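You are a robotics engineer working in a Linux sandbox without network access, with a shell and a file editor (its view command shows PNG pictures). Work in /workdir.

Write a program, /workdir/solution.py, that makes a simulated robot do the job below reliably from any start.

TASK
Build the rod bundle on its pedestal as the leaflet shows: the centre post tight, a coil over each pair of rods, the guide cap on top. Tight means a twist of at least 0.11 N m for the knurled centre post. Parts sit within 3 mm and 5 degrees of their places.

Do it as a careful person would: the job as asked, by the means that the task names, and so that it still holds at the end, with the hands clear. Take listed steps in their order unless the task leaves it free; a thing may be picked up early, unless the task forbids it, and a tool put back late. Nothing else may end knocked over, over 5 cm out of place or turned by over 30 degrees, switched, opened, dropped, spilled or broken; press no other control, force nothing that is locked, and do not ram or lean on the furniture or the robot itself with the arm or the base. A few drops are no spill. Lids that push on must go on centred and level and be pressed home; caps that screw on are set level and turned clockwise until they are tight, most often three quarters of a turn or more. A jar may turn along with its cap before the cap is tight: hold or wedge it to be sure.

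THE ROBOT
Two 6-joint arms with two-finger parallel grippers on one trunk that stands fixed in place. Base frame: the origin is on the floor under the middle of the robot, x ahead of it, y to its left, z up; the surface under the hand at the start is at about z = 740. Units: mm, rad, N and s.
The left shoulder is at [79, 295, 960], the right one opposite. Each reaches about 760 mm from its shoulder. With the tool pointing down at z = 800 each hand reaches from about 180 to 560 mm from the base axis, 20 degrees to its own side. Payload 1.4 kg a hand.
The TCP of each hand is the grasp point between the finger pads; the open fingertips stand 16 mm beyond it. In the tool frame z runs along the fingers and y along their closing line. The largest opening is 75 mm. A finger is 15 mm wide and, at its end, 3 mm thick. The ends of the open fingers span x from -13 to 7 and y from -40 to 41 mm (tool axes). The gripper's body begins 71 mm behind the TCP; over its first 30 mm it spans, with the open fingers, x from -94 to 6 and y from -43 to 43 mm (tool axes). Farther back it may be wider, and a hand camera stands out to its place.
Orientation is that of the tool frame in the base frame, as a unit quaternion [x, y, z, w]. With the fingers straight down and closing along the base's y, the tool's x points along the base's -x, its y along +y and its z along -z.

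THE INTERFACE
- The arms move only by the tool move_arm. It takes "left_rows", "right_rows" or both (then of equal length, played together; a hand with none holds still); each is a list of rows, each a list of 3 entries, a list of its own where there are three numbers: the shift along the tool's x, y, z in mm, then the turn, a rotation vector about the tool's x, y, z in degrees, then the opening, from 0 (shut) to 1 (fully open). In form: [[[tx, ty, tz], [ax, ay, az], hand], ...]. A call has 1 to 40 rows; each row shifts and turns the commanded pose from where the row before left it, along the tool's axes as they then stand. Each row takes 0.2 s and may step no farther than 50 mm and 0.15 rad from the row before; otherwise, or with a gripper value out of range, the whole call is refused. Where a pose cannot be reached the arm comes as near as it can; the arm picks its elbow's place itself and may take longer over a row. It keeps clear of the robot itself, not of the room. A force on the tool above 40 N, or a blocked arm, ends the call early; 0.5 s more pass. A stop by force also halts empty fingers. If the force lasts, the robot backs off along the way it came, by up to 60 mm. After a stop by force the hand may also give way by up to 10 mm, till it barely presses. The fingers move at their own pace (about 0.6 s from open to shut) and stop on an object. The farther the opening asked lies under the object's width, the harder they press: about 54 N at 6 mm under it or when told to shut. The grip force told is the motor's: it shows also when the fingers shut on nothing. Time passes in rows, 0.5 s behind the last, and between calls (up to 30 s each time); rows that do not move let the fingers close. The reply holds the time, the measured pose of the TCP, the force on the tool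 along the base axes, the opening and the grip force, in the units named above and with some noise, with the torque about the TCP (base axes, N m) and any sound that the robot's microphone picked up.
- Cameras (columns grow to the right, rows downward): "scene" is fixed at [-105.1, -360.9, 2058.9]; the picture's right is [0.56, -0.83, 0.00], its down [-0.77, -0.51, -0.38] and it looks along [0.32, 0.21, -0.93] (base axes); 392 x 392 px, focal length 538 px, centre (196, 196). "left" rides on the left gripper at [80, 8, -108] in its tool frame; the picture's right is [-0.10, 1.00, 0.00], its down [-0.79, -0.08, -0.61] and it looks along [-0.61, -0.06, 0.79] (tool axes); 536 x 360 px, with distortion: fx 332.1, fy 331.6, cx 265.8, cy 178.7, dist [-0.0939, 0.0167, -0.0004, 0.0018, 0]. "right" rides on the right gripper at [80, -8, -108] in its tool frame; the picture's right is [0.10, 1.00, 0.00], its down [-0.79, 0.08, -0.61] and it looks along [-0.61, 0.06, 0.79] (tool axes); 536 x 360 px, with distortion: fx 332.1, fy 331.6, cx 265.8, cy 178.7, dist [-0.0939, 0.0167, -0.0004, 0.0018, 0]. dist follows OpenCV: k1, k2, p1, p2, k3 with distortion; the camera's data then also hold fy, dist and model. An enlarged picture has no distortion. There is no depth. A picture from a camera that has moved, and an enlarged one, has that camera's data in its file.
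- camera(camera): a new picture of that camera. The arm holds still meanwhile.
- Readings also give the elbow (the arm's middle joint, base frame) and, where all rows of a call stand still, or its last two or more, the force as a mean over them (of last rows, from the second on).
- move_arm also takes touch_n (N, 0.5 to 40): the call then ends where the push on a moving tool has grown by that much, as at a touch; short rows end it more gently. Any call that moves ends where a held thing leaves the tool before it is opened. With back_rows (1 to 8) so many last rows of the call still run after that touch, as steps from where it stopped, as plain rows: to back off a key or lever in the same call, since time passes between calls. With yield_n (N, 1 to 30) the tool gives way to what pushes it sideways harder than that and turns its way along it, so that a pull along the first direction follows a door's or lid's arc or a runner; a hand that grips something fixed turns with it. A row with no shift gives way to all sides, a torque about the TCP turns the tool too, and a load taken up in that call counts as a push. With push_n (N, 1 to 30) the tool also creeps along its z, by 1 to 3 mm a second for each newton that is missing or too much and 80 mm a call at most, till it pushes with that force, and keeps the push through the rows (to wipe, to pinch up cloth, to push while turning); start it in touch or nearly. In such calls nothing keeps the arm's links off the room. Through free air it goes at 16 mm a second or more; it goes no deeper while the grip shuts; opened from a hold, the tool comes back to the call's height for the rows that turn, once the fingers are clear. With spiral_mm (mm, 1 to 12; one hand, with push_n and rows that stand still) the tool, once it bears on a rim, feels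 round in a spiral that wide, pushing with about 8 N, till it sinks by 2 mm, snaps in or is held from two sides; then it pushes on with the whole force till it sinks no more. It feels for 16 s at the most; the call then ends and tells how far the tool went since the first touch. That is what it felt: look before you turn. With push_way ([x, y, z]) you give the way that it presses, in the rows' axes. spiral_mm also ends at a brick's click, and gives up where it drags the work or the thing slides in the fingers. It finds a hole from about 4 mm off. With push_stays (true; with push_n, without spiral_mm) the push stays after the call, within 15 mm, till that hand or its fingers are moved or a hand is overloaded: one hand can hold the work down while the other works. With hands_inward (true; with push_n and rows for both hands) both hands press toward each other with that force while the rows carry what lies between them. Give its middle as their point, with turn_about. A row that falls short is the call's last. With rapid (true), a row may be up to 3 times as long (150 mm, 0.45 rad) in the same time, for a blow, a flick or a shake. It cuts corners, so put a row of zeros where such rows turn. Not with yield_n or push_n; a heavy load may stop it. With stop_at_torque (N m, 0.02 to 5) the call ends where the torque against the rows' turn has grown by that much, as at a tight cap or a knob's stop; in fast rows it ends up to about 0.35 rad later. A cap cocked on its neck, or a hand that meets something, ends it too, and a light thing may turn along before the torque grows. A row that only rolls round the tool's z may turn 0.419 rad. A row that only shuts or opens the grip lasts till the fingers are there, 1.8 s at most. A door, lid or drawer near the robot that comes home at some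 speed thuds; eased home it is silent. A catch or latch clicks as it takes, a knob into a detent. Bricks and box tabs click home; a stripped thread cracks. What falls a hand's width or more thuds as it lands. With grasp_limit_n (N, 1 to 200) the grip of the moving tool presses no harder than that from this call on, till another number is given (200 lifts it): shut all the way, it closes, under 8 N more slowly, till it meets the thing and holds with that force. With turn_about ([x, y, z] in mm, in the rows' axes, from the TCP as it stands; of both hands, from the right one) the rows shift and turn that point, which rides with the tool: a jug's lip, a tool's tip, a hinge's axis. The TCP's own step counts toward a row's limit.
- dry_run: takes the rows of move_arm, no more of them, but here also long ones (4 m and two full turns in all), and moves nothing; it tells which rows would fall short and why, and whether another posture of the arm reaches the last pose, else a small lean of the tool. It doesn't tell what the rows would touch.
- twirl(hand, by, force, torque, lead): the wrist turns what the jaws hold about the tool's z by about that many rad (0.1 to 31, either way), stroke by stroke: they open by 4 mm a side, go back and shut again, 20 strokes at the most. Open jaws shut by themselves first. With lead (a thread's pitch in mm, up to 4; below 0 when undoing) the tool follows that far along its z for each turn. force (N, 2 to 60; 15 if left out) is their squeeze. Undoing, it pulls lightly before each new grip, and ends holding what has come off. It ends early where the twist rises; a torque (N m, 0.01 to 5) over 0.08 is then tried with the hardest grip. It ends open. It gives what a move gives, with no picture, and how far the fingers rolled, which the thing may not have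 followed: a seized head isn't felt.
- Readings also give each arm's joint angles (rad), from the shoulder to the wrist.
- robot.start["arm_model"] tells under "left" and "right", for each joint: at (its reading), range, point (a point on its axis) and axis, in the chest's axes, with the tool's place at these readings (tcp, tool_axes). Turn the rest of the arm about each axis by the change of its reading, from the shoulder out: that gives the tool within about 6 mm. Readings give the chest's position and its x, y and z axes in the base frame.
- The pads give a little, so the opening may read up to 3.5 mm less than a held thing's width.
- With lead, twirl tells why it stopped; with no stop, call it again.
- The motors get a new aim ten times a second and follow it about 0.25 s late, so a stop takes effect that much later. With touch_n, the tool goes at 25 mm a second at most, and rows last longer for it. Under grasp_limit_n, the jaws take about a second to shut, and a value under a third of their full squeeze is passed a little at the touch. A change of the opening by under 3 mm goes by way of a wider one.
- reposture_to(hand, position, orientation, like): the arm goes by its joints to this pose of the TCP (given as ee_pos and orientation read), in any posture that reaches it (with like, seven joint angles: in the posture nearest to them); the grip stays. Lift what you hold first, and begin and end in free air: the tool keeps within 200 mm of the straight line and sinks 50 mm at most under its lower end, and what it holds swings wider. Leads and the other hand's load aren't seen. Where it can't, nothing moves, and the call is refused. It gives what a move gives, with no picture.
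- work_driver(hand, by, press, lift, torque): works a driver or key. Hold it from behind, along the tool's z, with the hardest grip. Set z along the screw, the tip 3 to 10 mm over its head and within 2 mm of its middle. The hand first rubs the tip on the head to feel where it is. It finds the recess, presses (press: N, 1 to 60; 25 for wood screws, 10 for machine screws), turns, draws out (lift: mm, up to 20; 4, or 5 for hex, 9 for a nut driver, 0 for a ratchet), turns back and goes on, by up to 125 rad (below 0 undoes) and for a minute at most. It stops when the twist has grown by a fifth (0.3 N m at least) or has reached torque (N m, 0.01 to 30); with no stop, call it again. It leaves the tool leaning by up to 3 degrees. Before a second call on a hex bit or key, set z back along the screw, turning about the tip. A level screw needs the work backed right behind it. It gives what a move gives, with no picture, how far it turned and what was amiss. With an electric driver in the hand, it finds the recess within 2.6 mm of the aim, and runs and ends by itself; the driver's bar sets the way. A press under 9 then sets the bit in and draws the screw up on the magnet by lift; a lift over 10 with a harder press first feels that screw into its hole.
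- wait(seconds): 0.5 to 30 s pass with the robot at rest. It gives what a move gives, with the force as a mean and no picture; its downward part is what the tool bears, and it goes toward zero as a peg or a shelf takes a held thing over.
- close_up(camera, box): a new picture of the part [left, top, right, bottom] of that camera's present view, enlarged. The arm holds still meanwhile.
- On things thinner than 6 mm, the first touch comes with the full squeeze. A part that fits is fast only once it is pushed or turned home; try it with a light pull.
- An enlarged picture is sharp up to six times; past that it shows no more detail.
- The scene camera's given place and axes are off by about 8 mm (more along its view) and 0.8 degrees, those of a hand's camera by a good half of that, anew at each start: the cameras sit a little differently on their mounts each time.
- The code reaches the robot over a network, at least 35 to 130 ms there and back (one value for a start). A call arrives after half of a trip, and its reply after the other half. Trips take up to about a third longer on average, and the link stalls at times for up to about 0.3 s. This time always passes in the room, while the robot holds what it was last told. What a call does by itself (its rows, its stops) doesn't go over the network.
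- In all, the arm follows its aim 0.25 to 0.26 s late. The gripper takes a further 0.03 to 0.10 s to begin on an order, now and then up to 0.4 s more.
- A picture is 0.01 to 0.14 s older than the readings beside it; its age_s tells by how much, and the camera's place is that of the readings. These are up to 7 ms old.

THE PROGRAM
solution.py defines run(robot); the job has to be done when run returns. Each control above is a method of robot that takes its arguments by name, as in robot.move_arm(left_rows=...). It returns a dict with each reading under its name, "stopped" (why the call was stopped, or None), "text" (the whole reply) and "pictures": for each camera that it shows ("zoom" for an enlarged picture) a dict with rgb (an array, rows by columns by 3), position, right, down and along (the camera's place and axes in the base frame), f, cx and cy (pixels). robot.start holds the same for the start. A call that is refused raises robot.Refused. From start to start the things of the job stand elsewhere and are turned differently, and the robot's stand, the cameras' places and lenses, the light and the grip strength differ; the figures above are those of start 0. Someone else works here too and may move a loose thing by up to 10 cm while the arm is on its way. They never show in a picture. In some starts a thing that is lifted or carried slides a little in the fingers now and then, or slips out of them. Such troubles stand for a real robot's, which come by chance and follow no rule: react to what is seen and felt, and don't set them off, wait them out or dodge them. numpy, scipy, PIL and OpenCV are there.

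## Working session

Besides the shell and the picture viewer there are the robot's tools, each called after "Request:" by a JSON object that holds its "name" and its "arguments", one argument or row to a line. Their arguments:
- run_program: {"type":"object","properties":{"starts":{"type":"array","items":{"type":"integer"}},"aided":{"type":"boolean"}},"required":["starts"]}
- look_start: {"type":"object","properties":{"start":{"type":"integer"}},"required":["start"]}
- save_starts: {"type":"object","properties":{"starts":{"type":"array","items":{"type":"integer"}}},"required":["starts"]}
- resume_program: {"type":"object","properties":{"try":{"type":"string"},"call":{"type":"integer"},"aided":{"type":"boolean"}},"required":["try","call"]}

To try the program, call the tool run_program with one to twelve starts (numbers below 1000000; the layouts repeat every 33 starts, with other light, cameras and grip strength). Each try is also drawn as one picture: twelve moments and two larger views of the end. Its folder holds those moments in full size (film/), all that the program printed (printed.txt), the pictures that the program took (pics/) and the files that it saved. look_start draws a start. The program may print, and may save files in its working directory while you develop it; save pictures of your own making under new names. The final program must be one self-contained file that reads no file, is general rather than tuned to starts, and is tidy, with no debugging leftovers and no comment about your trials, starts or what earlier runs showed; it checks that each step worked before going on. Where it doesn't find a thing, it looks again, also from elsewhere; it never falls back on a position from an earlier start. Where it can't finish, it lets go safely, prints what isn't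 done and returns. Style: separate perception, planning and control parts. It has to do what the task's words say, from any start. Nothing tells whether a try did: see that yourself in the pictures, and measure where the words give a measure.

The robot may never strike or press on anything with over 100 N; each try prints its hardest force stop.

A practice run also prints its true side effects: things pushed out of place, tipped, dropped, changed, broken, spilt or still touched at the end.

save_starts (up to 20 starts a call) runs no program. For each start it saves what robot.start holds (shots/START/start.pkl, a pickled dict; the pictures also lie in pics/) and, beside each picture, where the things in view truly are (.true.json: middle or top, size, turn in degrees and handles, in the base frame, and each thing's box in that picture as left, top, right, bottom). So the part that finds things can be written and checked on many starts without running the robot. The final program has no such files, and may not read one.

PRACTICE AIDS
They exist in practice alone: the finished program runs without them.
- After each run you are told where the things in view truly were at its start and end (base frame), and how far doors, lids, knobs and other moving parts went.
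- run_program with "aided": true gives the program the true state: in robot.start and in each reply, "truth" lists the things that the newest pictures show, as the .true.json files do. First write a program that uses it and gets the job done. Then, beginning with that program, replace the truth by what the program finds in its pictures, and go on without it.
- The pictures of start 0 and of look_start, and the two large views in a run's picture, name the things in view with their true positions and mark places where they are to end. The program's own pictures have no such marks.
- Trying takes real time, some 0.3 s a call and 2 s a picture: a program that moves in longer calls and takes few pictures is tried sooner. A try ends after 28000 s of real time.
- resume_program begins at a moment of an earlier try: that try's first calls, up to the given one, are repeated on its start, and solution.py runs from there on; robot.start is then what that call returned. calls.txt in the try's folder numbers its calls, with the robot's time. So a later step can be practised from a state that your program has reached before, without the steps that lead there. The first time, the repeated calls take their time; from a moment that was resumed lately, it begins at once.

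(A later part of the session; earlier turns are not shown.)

```bash
cd /workdir && cat src/a_geometry.py src/b_shapes.py
```

```text
"""Builds the rod bundle on its pedestal: collar, centre post, eight rods, four coils, guide cap.

The file has six parts: geometry, models of the things and of the robot, perception, planning,
control, and the job itself.  Lengths are in mm, angles in rad, poses are 4 x 4 matrices.
"""
from copy import copy
from dataclasses import dataclass, replace

import cv2
import numpy as np
from scipy.optimize import least_squares
from scipy.spatial.transform import Rotation

# =====================================================================================
# Geometry
# =====================================================================================
DEG = np.pi / 180
UP = np.array([0.0, 0.0, 1.0])
TABLE_Z = 740.0


def pose(R, p=(0, 0, 0)):
    R, p = np.asarray(R, float), np.asarray(p, float)
    T = np.zeros(np.broadcast_shapes(R.shape[:-2], p.shape[:-1]) + (4, 4))
    T[..., :3, :3], T[..., :3, 3], T[..., 3, 3] = R, p, 1
    return T


def shift(p):
    return pose(np.eye(3), p)


def rise(height):
    return shift(np.multiply.outer(height, UP))


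def turn(axis, angle):
    i, j = {"x": (1, 2), "y": (2, 0), "z": (0, 1)}[axis]
    T = np.zeros(np.shape(angle) + (4, 4)) + np.eye(4)
    T[..., i, i] = T[..., j, j] = np.cos(angle)
    T[..., j, i], T[..., i, j] = np.sin(angle), -np.sin(angle)
    return T


def inverse(T):
    R = np.swapaxes(T[..., :3, :3], -1, -2)
    return pose(R, -(R @ T[..., :3, 3:])[..., 0])


def apply(T, P):
    """Points P (..., 3) carried by one pose, or points (n, 3) carried by each of many poses."""
    moved = np.asarray(P, float) @ np.swapaxes(T[..., :3, :3], -1, -2)
    return moved + (T[:3, 3] if T.ndim == 2 else T[..., None, :3, 3])


def twist(x):
    """The pose for a shift x[:3] and a rotation vector x[3:]."""
    return pose(Rotation.from_rotvec(x[..., 3:]).as_matrix(), x[..., :3])


def untwist(T):
    return np.concatenate([T[..., :3, 3], Rotation.from_matrix(T[..., :3, :3]).as_rotvec()], -1)


def unit(v):
    v = np.asarray(v, float)
    return v / (np.linalg.norm(v, axis=-1, keepdims=True) + 1e-12)


def distance(a, b):
    return np.linalg.norm(np.subtract(a, b), axis=-1)


def angle_between(a, b):
    return np.arccos(np.clip((unit(a) * unit(b)).sum(-1), -1, 1))


def aligning(a, b):
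    """The smallest rotation that takes direction a to direction b."""
    return twist(np.r_[0, 0, 0, unit(np.cross(a, b)) * angle_between(a, b)])


def turned_about(T, rotation, point):
    return shift(point) @ rotation @ shift(-np.asarray(point)) @ T


def spread(T, mm, degrees, frame=None):
    """Covariance of a twist of T, from deviations along and about the axes of another frame.

    Without a frame, these are the world's axes at T's origin."""
    between = inverse(T) @ (shift(T[:3, 3]) if frame is None else frame)
    R = between[:3, :3]
    A = np.block([[R, np.cross(between[:3, 3], R.T).T], [np.zeros((3, 3)), R]])
    A = A * np.r_[np.ones(3) * mm, np.ones(3) * degrees * DEG]
    return A @ A.T


def grid(*axes):
    """All combinations of the given values, one flat array for each."""
    return [a.ravel() for a in np.meshgrid(*axes, indexing="ij")]


def hand_down(yaw, pitch):
    """Fingers down, then leaning by pitch toward the direction yaw; the camera is on the other side."""
    return turn("z", yaw) @ turn("y", np.pi - pitch)


# =====================================================================================
# Models of the things
# =====================================================================================
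# An edge sample is a row of nine numbers: the point, the outward normal of the plane through the
# edge and the eye, and the way the colour changes outward (zero where any change will do).
ANY, BRIGHTER, LESS_RED, LESS_BLUE = np.array([(0, 0, 0), (1 / 3, 1 / 3, 1 / 3), (-0.7, 0.7, 0), (0.6, 0.6, -0.75)])


def edge_samples(P, tangent, outward, eye, change):
    normal = unit(np.cross(tangent, P - eye))
    normal *= np.where((normal * outward).sum(-1) < 0, -1, 1)[:, None]
    return np.c_[P, normal, np.tile(change, (len(P), 1))]


def circle(radius, centre, count):
    a = (np.arange(count) + 0.5) * 2 * np.pi / count
    return np.c_[np.cos(a), np.sin(a), 0 * a] * radius + centre


def ring_edge(radius, centre, count, eye, change=ANY, outward=None):
    radial = circle(1, (0, 0, 0), count)
    return edge_samples(radial * radius + centre, np.cross(UP, radial),
                        radial if outward is None else outward, eye, change)


def line_edge(a, b, outward, count, eye, change=ANY):
    return edge_samples(np.linspace(a, b, count + 2)[1:-1], np.subtract(b, a), np.array(outward), eye, change)


def flank_edges(cone, eye, count, change=ANY, centre=(0, 0, 0)):
    """The two outlines of a cone (r0, z0, r1, z1) along z."""
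    r0, z0, r1, z1 = cone
    x, y, z = eye - centre
    cosine = (r0 + (r1 - r0) / (z1 - z0) * (z - z0)) / (np.hypot(x, y) + 1e-9)
    edges = [np.zeros((0, 9))]
    for side in (1, -1) if abs(cosine) < 0.95 else ():
        a = np.arctan2(y, x) + side * np.arccos(cosine)
        out = np.array([np.cos(a), np.sin(a), 0])
        edges.append(line_edge(out * r0 + UP * z0 + centre, out * r1 + UP * z1 + centre, out, count, eye, change))
    return np.vstack(edges)


def box_edges(centre, half, eye, count, change):
    """The outline of a box."""
    edges = []
    for along, (u, v) in enumerate(((1, 2), (0, 2), (0, 1))):
        for a, b in ((1, 1), (1, -1), (-1, 1), (-1, -1)):
            out = a * np.eye(3)[u] + b * np.eye(3)[v]
            middle, reach = centre + out * half, np.eye(3)[along] * half
            if ((eye - middle)[u] * a > 0) != ((eye - middle)[v] * b > 0):
                edges.append(line_edge(middle - reach, middle + reach, out, count, eye, change))
    return np.vstack(edges)


def joined_distance(*outside):
    """Signed distance to the common part of solids whose faces meet squarely."""
    return np.sqrt(sum(np.maximum(gap, 0) ** 2 for gap in outside)) + np.minimum(np.maximum.reduce(outside), 0)


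def box_distance(P, centre, half):
    return joined_distance(*np.moveaxis(abs(P - centre) - half, -1, 0))


def box_corners(centre, half):
    return np.stack(grid(*[(-1, 1)] * 3), -1) * half + centre


def resting(yaws, tilts=(0,), headings=(0,)):
    yaw, tilt, heading = grid(yaws, tilts, headings)
    return turn("z", heading * DEG) @ turn("y", tilt * DEG) @ turn("z", yaw * DEG)


def all_ways(yaws=(0,), steepest=180, step=15):
    """Postures with the axis in every direction, about evenly apart."""
    return np.vstack([resting(yaws, (tilt,), np.linspace(0, 360, 1 + int(360 / step * np.sin(tilt * DEG)), endpoint=False))
                      for tilt in range(0, steepest + 1, step)])


# The holes for the rods, pair by pair, and the middles of the pairs.
PAIR_RADIUS, PAIR_HALF = 28.37, 9.77
QUARTERS = turn("z", np.arange(4) * np.pi / 2)
HOLES = apply(QUARTERS, [(PAIR_RADIUS, -PAIR_HALF, 0), (PAIR_RADIUS, PAIR_HALF, 0)]).reshape(8, 3)


PAD = np.array([1.0, 0.0, 8.0])   # the middle of the finger pads in the tool's frame
TIP = np.array([1.6, 0.0, 14.0])  # the same for the ends of the fingers


@dataclass(frozen=True)
class Grip:
    """A way to hold a thing: the pads at a height on its axis, the hand at any of these angles to it."""

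    height: float
    width: float
    cost: float = 0.0
    spins: range = range(0, 360, 15)
    pitches: range = range(-30, 91, 10)
    depth: float = 8.0  # how far the fingertips reach past the axis
    lying: float = 0.0  # degrees by which all this is turned about the thing's x

    def frames(self):
        """Poses of the tool in the thing's frame."""
        spin, pitch = grid(self.spins, self.pitches)
        return (turn("x", self.lying * DEG) @ rise(self.height) @ hand_down(spin * DEG, pitch * DEG)
                @ shift((-PAD[0], 0, self.depth - 16)))


class Shape:
    """A kind of thing in its own frame.  By default it is a stack of cones along z."""

    name = colour = ""
    count = 1
    cones = rims = ()
    postures = resting((0,))      # how it is mostly found
    upsets = np.zeros((0, 4, 4))  # how else it may come to rest on the table
    any_postures = all_ways()
    spins = (0,)                  # turns about z that the outline doesn't tell apart
    blur = 0.05                   # how far its edges may lie from the model's
    weight = 0.0                  # in N
    peck = (4.0, 3.0)             # how deep and how hard it is tried against its seat, in mm and N
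    grips = ()
    alike = resting((0,))         # turns that leave it the same
    foot = np.zeros(3)            # the middle of its underside
    wobble = 6.0                  # by how many degrees it may be off a posture
    play = (0.3, 0.3)             # how far it may be off its seat, in mm and degrees along each axis

    def __init__(self):
        self.all_postures = np.vstack([self.postures, self.upsets])
        self.pieces = self.convex_pieces()
        self.corners = np.vstack(self.pieces)
        self.middle = (self.corners.min(0) + self.corners.max(0)) / 2
        self.size = 2 * distance(self.corners, self.middle).max()

    def convex_pieces(self):
        return [np.vstack([circle(r0, UP * z0, 24), circle(r1, UP * z1, 24)]) for r0, z0, r1, z1 in self.cones]

    def standing(self, posture, floor):
        """The pose in this posture that has its middle over the origin and its lowest point at floor."""
        T = posture @ shift(-self.middle)
        return rise(floor - apply(T, self.corners)[:, 2].min()) @ T

    def spheres(self, T):
        """Small spheres over the surface, for the thing at pose T."""
        points = np.vstack([circle(np.interp(z, (z0, z1), (r0, r1)), UP * z, int(4 + r0 / 1.5))
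                            for r0, z0, r1, z1 in self.cones for z in np.linspace(z0, z1, int(2 + (z1 - z0) / 9))])
        return np.c_[apply(T, points), np.full(len(points), 0.5)]

    def distance(self, P):
        r, z = np.sqrt(P[..., 0] ** 2 + P[..., 1] ** 2), P[..., 2]
        return np.min([joined_distance(r - (r0 if r0 == r1 else np.interp(z, (z0, z1), (r0, r1))), np.maximum(z0 - z, z - z1))
                       for r0, z0, r1, z1 in self.cones], axis=0)

    def edges(self, eye):
        edges = [ring_edge(r, UP * z, int(16 + 1.5 * r), eye) for r, z in self.rims]
        edges += [flank_edges(cone, eye, int((cone[3] - cone[1]) / 3)) for cone in self.cones]
        return np.vstack(edges)


class Pedestal(Shape):
    """Origin in the middle of the plate's top."""

    name, colour = "pedestal", "cream"
    RADIUS, PLATE, HEIGHT = 81.4, 8.0, 32.0
    SOCKET, SOCKET_HEIGHT, BORE, SCREW, SCREW_AT = 24.05, 10.0, 15.45, 3.9, 55.9
    cones = ((RADIUS, -PLATE, RADIUS, 0),)
    spins = range(-45, 45, 15)

    def convex_pieces(self):
        return super().convex_pieces() + [circle(60, -UP * self.HEIGHT, 12)]

    def socket(self):
        return UP * self.SOCKET_HEIGHT / 2, np.array([self.SOCKET, self.SOCKET, self.SOCKET_HEIGHT / 2])

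    def distance(self, P):
        plate = joined_distance(np.hypot(P[..., 0], P[..., 1]) - self.RADIUS, P[..., 2])
        hollow = self.BORE - abs(P[..., :2]).max(-1)
        return np.minimum(plate, np.maximum(box_distance(P, *self.socket()), hollow))

    def edges(self, eye):
        top = ring_edge(self.RADIUS, (0, 0, 0), 100, eye)
        under = ring_edge(self.RADIUS, -UP * self.PLATE, 100, eye)
        facing = (top[:, :3] * (eye - top[:, :3])).sum(1) > 0
        edges = [top[~facing], under[facing], box_edges(*self.socket(), eye, 10, BRIGHTER)]
        for Q in QUARTERS:
            edges.append(ring_edge(self.SCREW, Q[:3, 0] * self.SCREW_AT, 12, eye, BRIGHTER))
            edges.append(line_edge(*apply(Q, [(self.BORE, -self.BORE, 0), (self.BORE, self.BORE, 0)]),
                                   -Q[:3, 0], 6, eye, BRIGHTER))
        return np.vstack(edges)


class Rack(Shape):
    """The block that the rods stand in; origin in the middle of its top."""

    name, colour = "rack", "cream"
    HALF = np.array([42.0, 78.0, 9.0])
    HOLE, DEPTH = 4.7, 16.0
    PLACES = np.stack(grid((-22.0,  22.0), (-57.0, -19.0, 19.0, 57.0), (0.0,)), -1)
    postures = resting(range(-90, 90, 10))
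    wobble = (0.5, 0.5, 6)

    def convex_pieces(self):
        return [box_corners(-UP * self.HALF, self.HALF)]

    def distance(self, P):
        return box_distance(P, -UP * self.HALF, self.HALF)

    def edges(self, eye):
        return box_edges(-UP * self.HALF, self.HALF, eye, 16, ANY)


class Leaflet(Shape):
    """The leaning sheet with the room under it; origin in the middle of its lower edge."""

    name, colour = "leaflet", "white"
    WIDTH, LENGTH, FOOT, SLOPE = 420.0, 308.0, 175.0, unit((0.5, 0, 0.866))

    def sheet(self, across, up):
        return np.outer(across, (0, 1, 0)) + np.outer(up, self.SLOPE)

    def convex_pieces(self):
        sheet = self.sheet(*grid((-self.WIDTH / 2, self.WIDTH / 2), (0, self.LENGTH)))
        return [sheet, box_corners((self.FOOT / 2, 0, 2), np.array([self.FOOT / 2, self.WIDTH / 2, 2]))]

    def distance(self, P):
        return joined_distance(P @ np.cross(self.SLOPE, (0, 1, 0)), abs(P[..., 1]) - self.WIDTH / 2,
                               P[..., 2] - self.LENGTH * self.SLOPE[2], P[..., 0] - 200)


class Collar(Shape):
    """Origin in the middle of the disc's top.  The square foot counts as round."""

    name, colour = "collar", "white"
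    DISC, FOOT, HUB, STUD, HOLE, DEPTH = 24.0, 9.0, 20.0, 32.0, 5.0, 20.0
    cones = ((14, -DISC - FOOT, 14, -DISC), (44, -DISC, 44, 0), (12, 0, 12, HUB), (4, HUB, 4, STUD))
    rims = ((44, 0), (44, -DISC), (12, HUB), (3, STUD))
    postures = np.vstack([resting((0,)), resting((0,), (15,), range(0, 360, 60))])
    upsets = resting((0,), (90, 144), range(0, 360, 20))
    spins = range(-45, 45, 9)
    weight, play = 4.5, ((0.4, 0.4, 0.3), (0.2, 0.2, 2))
    grips, alike, foot = (Grip(13, 24),), QUARTERS, -UP * (DISC + FOOT)

    def edges(self, eye):
        return np.vstack([super().edges(eye)] + [ring_edge(self.HOLE, c, 12, eye, BRIGHTER) for c in HOLES])


class Cap(Shape):
    """Origin in the middle of the disc's top."""

    name, colour = "cap", "black"
    DISC, HOLE = 8.0, 5.0
    cones = ((39, -DISC, 39, 0), (7, 0, 7, 9.5), (12, 9.5, 12, 24.5), (12, 24.5, 10.5, 26))
    rims = ((39, 0), (39, -DISC), (12, 9.5), (10.5, 26))
    postures = np.vstack([resting((0,)), resting((0,), (10,), range(0, 360, 90))])
    upsets = resting((0,), (137, 180), range(0, 360, 20))
    spins = range(-45, 45, 9)
    weight, play = 1.0, ((1, 1, 0.5), (1, 1, 2))
    grips, alike, foot = (Grip(16, 24),), QUARTERS, -UP * DISC

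    def edges(self, eye):
        return np.vstack([super().edges(eye)] + [ring_edge(self.HOLE, c, 12, eye) for c in HOLES])


class Post(Shape):
    """Origin in the middle of the underside."""

    name, colour = "post", "brass"
    LENGTH, THREAD, LEAD = 64.0, 5.0, 1.25
    LOOSE = 38.0  # an opening at which the fingers swing freely round it
    cones = ((11, 0, 11, 26), (11, 26, 5, 30), (5, 30, 5, 61), (8, 61, 8, LENGTH))
    rims = ((11, 0), (11, 26), (8, 61), (8, LENGTH - 0.7))
    postures = np.vstack([resting((0,)), resting((0,), (60, 94), range(0, 360, 15))])
    weight, play = 1.0, ((0.4, 0.4, 1.5), 0.5)
    grips, alike = (Grip(17, 22), Grip(14, 22, 1, depth=5), Grip(45, 10, 3)), resting(range(0, 360, 15))


class Rod(Shape):
    """Origin in the middle of the lower end; the blue nose is at the top."""

    name, colour, count = "rod", "blue", 8
    RADIUS, LENGTH, NOSE, TAPER, TIP = 3.7, 120.0, 100.0, 113.0, 1.5
    BLUE = 109.0  # the middle of the nose
    cones = ((RADIUS, 0, RADIUS, TAPER), (RADIUS, TAPER, TIP, LENGTH))
    blur = 0.15
    weight, play = 0.5, (0.4, (1.2, 1.2, 0.1))
    grips = tuple(Grip(height, 7.4, cost, pitches=range(-20, 91, 10)) for height, cost in ((100, 0), (82, 0.3), (64, 0.6)))
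    # A rod on the table is taken with the very corners of the fingertips.
    grips += tuple(Grip(height, 7.4, 2, (0 if pitch > 0 else 180,), (pitch,),
                        (1.3 - (4.7 if pitch > 0 else 6.0) * np.cos(pitch * DEG)) / abs(np.sin(pitch * DEG)))
                   for height in (15, 40, 64, 82, 100) for pitch in (-90, -80, -70, -60, -50, 64, 72, 80, 90))
    alike = resting(range(0, 360, 15))

    def edges(self, eye):
        count = 4 + int(60 * min(angle_between(-eye, UP * self.NOSE - eye), 0.5))
        return np.vstack([flank_edges((self.RADIUS, 0, self.RADIUS, self.NOSE), eye, count),
                          flank_edges((self.RADIUS, self.NOSE, self.RADIUS, self.TAPER), eye, 5, LESS_BLUE),
                          flank_edges((self.RADIUS, self.TAPER, self.TIP, self.LENGTH), eye, 4, LESS_BLUE),
                          ring_edge(self.TIP, UP * self.LENGTH, 12, eye, LESS_BLUE, UP),
                          ring_edge(self.RADIUS, UP * self.NOSE, 20, eye, LESS_BLUE, -UP),
                          ring_edge(self.RADIUS, (0, 0, 0), 24, eye)])


class Coil(Shape):
    """A flat tube along z, wide along y; origin in its middle."""

    name, colour, count = "coil", "copper", 4
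    OUTER, INNER, HALF, ROUNDING, TAPE = 9.75, 6.0, 17.0, 1.8, 2.0
    postures = np.vstack([resting(range(0, 180, 12)), resting((0,), (90,), range(0, 180, 12))])
    upsets = resting((45, 90, 135), (90,), range(0, 180, 15))
    any_postures = all_ways(range(0, 180, 20), 90)
    blur, peck = 0.2, (7.0, 1.0)
    grips = tuple(Grip(height, width, cost, spins, range(-180, 180, 10), depth)
                  for width, spins in ((39, range(0, 360, 180)), (19.5, range(90, 360, 180)))
                  for height, depth, cost in ((7, 8, 0), (0, 5, 1), (-7, 8, 1)))
    grips += tuple(Grip(height, 2 * 17, 2, (0, 180), range(-180, 180, 15), 5, 90) for height in (-8, 0, 8))
    weight, play = 0.5, ((1.5, 1.5, 0.5), (0.7, 0.7, 5))
    alike, foot = resting((0, 180), (0, 180)), -UP * HALF

    def outline(self, radius, z):
        ring = circle(radius, UP * z, 24)
        return ring + np.outer(np.sign(ring[:, 1]), (0, PAIR_HALF, 0))

    def convex_pieces(self):
        return [np.vstack([self.outline(self.OUTER, z) for z in (-self.HALF, self.HALF)])]

    def spheres(self, T):
        points = np.vstack([self.outline(self.OUTER, z)[::2] for z in np.linspace(-self.HALF, self.HALF, 4)])
        return np.c_[apply(T, points), np.full(len(points), 0.5)]

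    def distance(self, P):
        r = np.hypot(P[..., 0], np.maximum(abs(P[..., 1]) - PAIR_HALF, 0))
        solid = joined_distance(r - self.OUTER + self.ROUNDING, abs(P[..., 2]) - self.HALF + self.ROUNDING)
        return np.maximum(solid - self.ROUNDING, self.INNER - r)

    def rounded_rim(self, side, eye):
        """The outline of the rim at one end, where it is one."""
        radius, z, edges = self.OUTER - self.ROUNDING, side * (self.HALF - self.ROUNDING), []
        for way in (1, -1):
            end = ring_edge(radius, (0, way * PAIR_HALF, z), 28, eye, LESS_RED)
            flat = line_edge((way * radius, -PAIR_HALF, z), (way * radius, PAIR_HALF, z), (way, 0, 0), 8, eye, LESS_RED)
            edges += [end[way * end[:, 1] > PAIR_HALF], flat[abs(flat[:, 1]) > self.TAPE]]
        edges = np.vstack(edges)
        edges[:, :3] += self.ROUNDING * edges[:, 3:6]
        return edges[side * edges[:, 5] > 0]

    def edges(self, eye):
        edges, x = [], np.sign(eye[0]) * self.OUTER
        straight = self.HALF - self.ROUNDING
        for side in (1, -1):
            flanks = flank_edges((self.OUTER, -straight, self.OUTER, straight), eye, 10, LESS_RED, (0, side * PAIR_HALF, 0))
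            edges += [self.rounded_rim(side, eye), flanks[side * flanks[:, 1] > PAIR_HALF]]
            if abs(unit(eye - (x, 0, 0))[0]) > 0.3:
                edges.append(line_edge((x, side * self.TAPE, -straight), (x, side * self.TAPE, straight),
                                       (0, -side, 0), 8, eye, LESS_RED))
        return np.vstack(edges)


class Fingertips(Shape):
    """The outlines of the two finger ends as the hand's own camera sees them, in the tool's frame."""

    def __init__(self, opening):
        self.opening = opening
        super().__init__()

    def convex_pieces(self):
        return [box_corners(UP * 8, (6, self.opening / 2, 8))]

    def distance(self, P):
        return np.ones(P.shape[:-1])

    def edges(self, eye):
        (z0, back0, front0, thick0), (z1, back1, front1, thick1) = Gripper.CUTS[:2]
        edges = []
        for side in (1, -1):
            pad = side * self.opening / 2
            tip = (front0, pad + side * thick0, z0)
            x0, x1 = (back0, back1) if side * (pad - eye[1]) > 0 else (front0, front1)
            edges += [line_edge((front0, pad, z0), tip, UP, 4, eye, BRIGHTER),
                      line_edge(tip, (front1, pad + side * thick1, z1), (0, side, 0), 10, eye, BRIGHTER),
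                      line_edge((x0, pad, z0), (x1, pad, z1), (0, -side, 0), 10, eye, BRIGHTER)]
        return np.vstack(edges)


PEDESTAL, RACK, LEAFLET = Pedestal(), Rack(), Leaflet()
COLLAR, POST, ROD, COIL, CAP = Collar(), Post(), Rod(), Coil(), Cap()


@dataclass(eq=False)
class Thing:
    """One thing with its pose, the covariance of a twist of that pose, and how well it matched a picture."""

    shape: Shape
    pose: np.ndarray
    cov: np.ndarray = None
    score: float = 0.0       # the share of its edges that were found
    found: int = 0           # their number
    fitted: bool = False     # it is in its place for good
    inspected: bool = False  # it has been seen from close by

    @property
    def middle(self):
        return apply(self.pose, self.shape.middle)

    @property
    def tilt(self):
        return angle_between(self.pose[:3, 2], UP)

    @property
    def top(self):
        return apply(self.pose, UP * self.shape.corners[:, 2].max())

    def pieces(self):
        return [apply(self.pose, piece) for piece in self.shape.pieces]

    def distance(self, P):
        return self.shape.distance(apply(inverse(self.pose), P))
```

```bash
cd /workdir && cat src/c_robot.py src/d_vision.py
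```

```text
# =====================================================================================
# Model of the robot
# =====================================================================================
class Kinematics:
    """One arm: the ideal linkage that the readings follow, and the true one as calibrated."""

    SHOULDER, UPPER_ARM, FOREARM, WRIST, TCP = 20.0, 264.0, (-60.0, 0.0, 245.0), 74.0, (44.0, 0.0, 166.3)
    LOW = np.array([-2.58, -1.53, 0.36, -1.53, 0.04, -2.05])
    HIGH = np.array([3.01, 2.05, 3.05, 1.53, 3.10, 2.05])
    MASSES = ((1, 1.2, (0, 0, 132)), (2, 0.9, (-50, 0, 120)), (3, 0.45, (0, 0, 50)),
              (4, 0.35, (0, 0, 20)), (5, 0.7, (10, 0, 70)))
    # Expected size of the errors: joint offsets, sag per N m, place of the base, place of the tool.
    ERROR_SIZE = np.r_[[2.5 * DEG] * 6, np.array([0.01, 0.15, 0.2, 0.6, 0.6, 0.6]) * DEG,
                       12, 4, 5, np.array([0.4, 1.2, 0.1]) * DEG, [1.5] * 3, [0.5 * DEG] * 3]

    def __init__(self, side):
        self.sign = 1.0 if side == "right" else -1.0
        self.base = np.array([60.0, -300.0 * self.sign, 960.0])
        self.errors = np.zeros(24)

    def links(self, q):
        """Frames of the six links and of the tool."""
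        q = np.moveaxis(q, -1, 0)
        frames = [shift(self.base) @ turn("z", self.sign * q[0])]
        for offset, joint in (((self.SHOULDER, 0, 0), turn("y", q[1])),
                              ((0, 0, self.UPPER_ARM), turn("y", q[2])),
                              (self.FOREARM, turn("y", q[3])),
                              ((0, 0, self.WRIST), turn("x", self.sign * (q[4] - np.pi / 2))),
                              ((0, 0, 0), turn("z", self.sign * q[5])),
                              (self.TCP, np.eye(4))):
            frames.append(frames[-1] @ shift(offset) @ joint)
        return frames

    def ideal_tool(self, q):
        return self.links(q)[-1]

    def ideal_joints(self, T):
        """Joint angles for a pose of the ideal linkage; out of reach, the elbow comes out straight."""
        wrist = T[..., :3, 3] - T[..., :3, :3] @ self.TCP - self.base
        swing = np.arctan2(wrist[..., 1], wrist[..., 0])
        R = turn("z", -swing) @ T
        pitch = (np.arctan2(R[..., 0, 2], R[..., 2, 2]) + 1) % (2 * np.pi) - 1
        lean = -np.arcsin(np.clip(R[..., 1, 2], -1, 1))
        roll = np.arctan2(R[..., 1, 0], R[..., 1, 1])
        x = np.hypot(wrist[..., 0], wrist[..., 1]) - self.SHOULDER - self.WRIST * np.sin(pitch)
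        z = wrist[..., 2] - self.WRIST * np.cos(pitch)
        a, b = self.UPPER_ARM, np.linalg.norm(self.FOREARM)
        bend = np.arccos(np.clip((x * x + z * z - a * a - b * b) / (2 * a * b), -1, 1))
        shoulder = np.arctan2(x, z) - np.arctan2(b * np.sin(bend), a + b * np.cos(bend))
        elbow = bend + np.arctan2(-self.FOREARM[0], self.FOREARM[2])
        return np.stack([self.sign * swing, shoulder, elbow, pitch - shoulder - elbow,
                         np.pi / 2 + self.sign * lean, self.sign * roll], -1)

    def gravity_torque(self, q):
        frames, torque = self.links(q), np.zeros(np.shape(q))
        for link, mass, centre in self.MASSES:
            place = frames[link][..., :3, :] @ np.r_[centre, 1]
            for joint, axis, sign in ((1, 1, 1), (2, 1, 1), (3, 1, 1), (4, 0, self.sign), (5, 2, self.sign)):
                if joint <= link:
                    moment = np.cross(place - frames[joint][..., :3, 3], -9.81e-3 * mass * UP)
                    torque[..., joint] += sign * (moment * frames[joint][..., :3, axis]).sum(-1)
        return torque

    def _ends(self):
        return turned_about(np.eye(4), twist(self.errors[12:18]), self.base), twist(self.errors[18:])

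    def tool(self, q, torque=None):
        """Where the tool truly is at these readings."""
        torque = self.gravity_torque(q) if torque is None else torque
        base, tool = self._ends()
        return base @ self.ideal_tool(q + self.errors[:6] + self.errors[6:12] * torque) @ tool

    def joints(self, T):
        """The readings at which the tool truly is at T."""
        base, tool = self._ends()
        q = self.ideal_joints(inverse(base) @ T @ inverse(tool)) - self.errors[:6]
        return q - self.errors[6:12] * self.gravity_torque(q)

    def margin(self, q):
        """How far the joints are from their limits and the elbow from being straight."""
        stretched = q[..., 2] + self.errors[2] - self.LOW[2]
        return np.minimum(np.minimum(q - self.LOW, self.HIGH - q).min(-1), stretched)


class Gripper:
    """The hand in the tool's frame: convex pieces for what it hides, spheres for what it may touch."""

    FULL = 75.0
    # Cuts through a finger: z, least x, greatest x, thickness.
    CUTS = np.array([(16, -3.7, 7, 2.85), (0, -17.8, 7.5, 5.35), (-12, -34, 7.5, 7.4), (-22, -51, 7.5, 11.5),
                     (-35, -94, 7.5, 16.5), (-58, -94, 7.5, 22)])

    def __init__(self, camera_place):
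        finger = []
        for z in np.r_[16:-23:-3.8, -29:-59:-7]:
            low, high, thick = (np.interp(-z, -self.CUTS[:, 0], self.CUTS[:, k]) for k in (1, 2, 3))
            radius = min(thick / 2, 5.5)
            along = np.linspace(low + radius, high - radius, int((high - low) / max(3.5, 1.5 * radius)) + 1)
            finger += [(x, y, z, radius) for x in along for y in {radius, thick - radius}]
        self.finger = np.array(finger)
        body = [(x, y, z, 14) for x in np.linspace(-82, -5, 6) for y in np.linspace(-36, 36, 6) for z in (-72, -88)]
        body += [(-44, 0, z, 33) for z in (-105, -130, -155)]
        body += [(*(camera_place + (4, 0, -6)), 23)]
        body += [(*p, 12) for p in np.linspace(camera_place + (0, 0, -12), (-10, 0, -110), 7)]
        self.body = np.array(body)

    def spheres(self, opening):
        finger = self.finger + (0, opening / 2, 0, 0)
        return np.vstack([finger, finger * (1, -1, 1, 1), self.body])

    def pieces(self, opening):
        pieces = [np.array([(x, y, z) for x in (-95, 8) for y in (-50, 50) for z in (-56, -95)])]
        for side in (1, -1):
            for cuts in zip(self.CUTS, self.CUTS[1:]):
                pieces.append(np.array([(x, side * (opening / 2 + y), z) for z, low, high, thick in cuts
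                                        for x in (low, high) for y in (0, thick)]))
        return pieces


def arm_spheres(kinematics, q):
    """Spheres around the forearm and the wrist, for each row of joint angles."""
    frames = kinematics.links(q)
    along = [(2, (-60, 0, z), 40) for z in (0, 60, 120, 180, 245)] + [(3, (0, 0, 35), 42), (4, (0, 0, 0), 42)]
    centres = np.stack([frames[link][..., :3, :] @ np.r_[p, 1] for link, p, _ in along], -2)
    radii = np.broadcast_to([[r] for *_, r in along], centres.shape[:-1] + (1,))
    return np.concatenate([centres, radii], -1)


# =====================================================================================
# Perception: pictures and the fitting of shapes to them
# =====================================================================================
def camera_pose(picture):
    axes = np.array([picture["right"], picture["down"], picture["along"]]).T
    return pose(Rotation.from_matrix(axes).as_matrix(), picture["position"])


class View:
    """An undistorted picture, the pose of its camera, which pixels are hidden, and what may hide more."""

    blockers = ()

    def __init__(self, picture, camera):
        self.image = cv2.GaussianBlur(picture["rgb"].astype(np.float32), (0, 0), 0.8)
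        self.focal, self.centre = picture["f"], np.array([picture["cx"], picture["cy"]]) - 0.5
        self.camera = camera
        self.hidden = np.zeros(self.image.shape[:2], np.uint8)

    @property
    def eye(self):
        return self.camera[:3, 3]

    def project(self, P):
        local = apply(inverse(self.camera), P)
        return local[..., :2] / np.maximum(local[..., 2:], 1) * self.focal + self.centre

    def rays(self, pixels):
        flat = (np.asarray(pixels, float) - self.centre) / self.focal
        return unit(np.concatenate([flat, np.ones(flat.shape[:-1] + (1,))], -1)) @ self.camera[:3, :3].T

    def at_height(self, pixels, z):
        rays = self.rays(pixels)
        return self.eye + rays * (z - self.eye[2]) / np.minimum(rays[..., 2:], -1e-3)

    def scale(self, point):
        """Pixels per mm at a point."""
        return self.focal / max(apply(inverse(self.camera), point)[2], 1)

    def silhouette(self, pieces):
        mask = np.zeros_like(self.hidden)
        for piece in pieces:
            outline = cv2.convexHull(np.int32(np.clip(self.project(piece), -2e4, 2e4) * 16))
            cv2.fillConvexPoly(mask, outline, 1, shift=4)
        return mask

    def without(self, pieces, border=2):
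        """The same view, with what these convex pieces cover counted as hidden."""
        other = copy(self)
        other.hidden = self.hidden | cv2.dilate(self.silhouette(pieces), np.ones((2 * border + 1,) * 2, np.uint8))
        return other

    def among(self, things):
        """The same view, with these things hiding whatever lies behind or within them."""
        other = copy(self)
        other.blockers = things
        return other

    def patch(self, layer, point, mm, pixels):
        """A small square view around a point, and a layer of this picture as it lies in that view."""
        other, factor = copy(self), pixels / (mm * self.scale(point))
        offset = pixels / 2 - self.project(point) * factor
        other.focal, other.centre = self.focal * factor, self.centre * factor + offset
        other.hidden = np.zeros((pixels, pixels), np.uint8)
        smooth = cv2.GaussianBlur(np.float32(layer), (0, 0), 0.4 / factor)
        return other, cv2.warpAffine(smooth, np.c_[np.eye(2) * factor, offset], (pixels, pixels))

    def lookup(self, layer, pixels, outside=0):
        x, y = np.moveaxis(np.rint(pixels).astype(int), -1, 0)
        rows, columns = layer.shape
        inside = (x > 2) & (x < columns - 3) & (y > 2) & (y < rows - 3)
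        return np.where(inside, layer[y.clip(0, rows - 1), x.clip(0, columns - 1)], outside)

    def shows(self, P):
        return self.lookup(self.hidden, self.project(P), 1) == 0


def visible_edges(view, shape, T):
    eye = apply(inverse(T), view.eye)
    edges = shape.edges(eye)
    edges = edges[view.shows(apply(T, edges[:, :3]))]
    steps = np.r_[0.7, 1.5, 2.5, 4, 6, 8:60:3.0][:, None]
    toward_eye = edges[:, None, :3] + unit(eye - edges[:, :3])[:, None] * steps
    edges = edges[(shape.distance(toward_eye) > -0.12).all(1)]
    steps = np.arange(2, 150, 4.0)
    P = apply(T, edges[:, :3])
    toward_eye, free = P[:, None] + unit(view.eye - P)[:, None] * steps[:, None], np.ones(len(P), bool)
    for thing in view.blockers if len(P) else ():
        if distance(toward_eye[::4, ::2], thing.middle).min() < thing.shape.size / 2 + 10:
            free &= (thing.distance(toward_eye) > np.minimum(0.1 * steps - 0.7, 1.5)).all(1)
    return edges[free]


def match_edges(view, T, edges, window):
    """Seeks each edge along its normal in the picture; gives the place, the normal and a weight."""
    pixels = view.project(apply(T, edges[:, :3]))
    normal = unit((edges[:, 3:6] @ (inverse(view.camera) @ T)[:3, :3].T)[:, :2])
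    offsets = np.arange(-window - 1, window + 1.01, 0.5)
    across = pixels[:, None] + normal[:, None] * offsets[:, None]
    along = normal[:, None, ::-1] * (-1.5, 1.5)
    profile = sum(cv2.remap(view.image, np.float32(across + k * along), None, cv2.INTER_CUBIC,
                            borderMode=cv2.BORDER_REPLICATE) for k in (-1, 0, 1)) / 3
    slope, offsets = profile[:, 2:] - profile[:, :-2], offsets[1:-1]
    strength = np.where(edges[:, 6:].any(1)[:, None], np.einsum("nkc,nc->nk", slope, edges[:, 6:]),
                        np.linalg.norm(slope, axis=2) / 1.7)
    before, middle, after = strength[:, :-2], strength[:, 1:-1], strength[:, 2:]
    peaks = np.where((middle >= after) & (middle > before), np.maximum(middle, 0), 0)
    best = np.arange(len(edges)), np.argmax(np.sqrt(peaks) * np.exp(-0.5 * (offsets[1:-1] / window) ** 2), 1)
    refinement = 0.25 * (before - after)[best] / np.minimum((before - 2 * middle + after)[best], -1e-6)
    found = pixels + normal * (offsets[1:-1][best[1]] + refinement.clip(-0.5, 0.5))[:, None]
    return found, normal, np.where(peaks[best] > 1.2, np.minimum(peaks[best] / 4, 1), 0)


def fit_edges(view, thing):
    """The thing as this view shows it: its edges fitted to the picture, under its pose as a prior.

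    A seventh unknown takes up the blur that makes all outlines look a little wider or narrower."""
    shape, T, swell = thing.shape, thing.pose, 0.0
    scale = view.scale(apply(T, shape.middle))
    prior = np.zeros((7, 7))
    prior[:6, :6], prior[6, 6] = np.linalg.inv(thing.cov), (0.25 + shape.blur * scale) ** -2
    doubt = np.sqrt(np.trace(thing.cov[:3, :3]) / 3 + np.trace(thing.cov[3:, 3:]) / 3 * (shape.size / 4) ** 2)
    widest = np.clip(2 * doubt * scale, 4, np.clip(shape.size * scale / 12, 4, 22))
    for window in np.r_[np.geomspace(widest, 2, 3 + int(widest / 5)), 2]:
        edges = visible_edges(view, shape, T)
        if len(edges) < 12:
            return Thing(shape, thing.pose, thing.cov)
        found, normal, weight = match_edges(view, T, edges, window)
        for tolerance in np.maximum(window / np.array([1, 1.75, 2.5]), 0.8):
            to_camera = inverse(view.camera) @ T
            P = apply(to_camera, edges[:, :3])
            error = ((found - view.project(apply(T, edges[:, :3]))) * normal).sum(1) - swell
            slope = np.c_[normal, -(normal * P[:, :2]).sum(1) / P[:, 2]] * view.focal / P[:, 2:] @ to_camera[:3, :3]
            J = np.c_[slope, np.cross(edges[:, :3], slope), np.ones(len(P))]
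            w = weight / (1 + (error / tolerance) ** 2) ** 2 / tolerance ** 2
            information = J.T @ (J * w[:, None]) + prior
            so_far = np.r_[untwist(inverse(thing.pose) @ T), swell]
            step = np.linalg.solve(information, J.T @ (w * error) - prior @ so_far)
            T, swell = T @ twist(step[:6]), swell + step[6]
    met = (weight > 0.3) & (abs(error) < 1.2)
    return Thing(shape, T, np.linalg.inv(information)[:6, :6], float(met.mean()), int(met.sum()))


def merit(fit):
    """How much speaks for a fit: the edges that were found, less a part of those that weren't."""
    return fit.found * (1.7 - 0.7 / max(fit.score, 0.1))


def refit(view, thing, mm, degrees):
    """The thing as a further view shows it, given that it may seem to have moved by so much."""
    return fit_edges(view, Thing(thing.shape, thing.pose, thing.cov + spread(thing.pose, mm, degrees)))


def refit_nearby(view, thing, mm, degrees):
    """The same; where the fit is poor, the thing is also sought a little aside."""
    best = refit(view, thing, mm, degrees)
    if best.score < 0.75:
        fits = [refit(view, replace(thing, pose=shift(aside) @ thing.pose), mm, degrees)
                for aside in np.vstack([circle(3.5, (0, 0, 0), 6), circle(7, (0, 0, 0), 10)])]
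        best = max([best] + fits, key=lambda fit: merit(fit) - distance(fit.middle, thing.middle))
    return best
```

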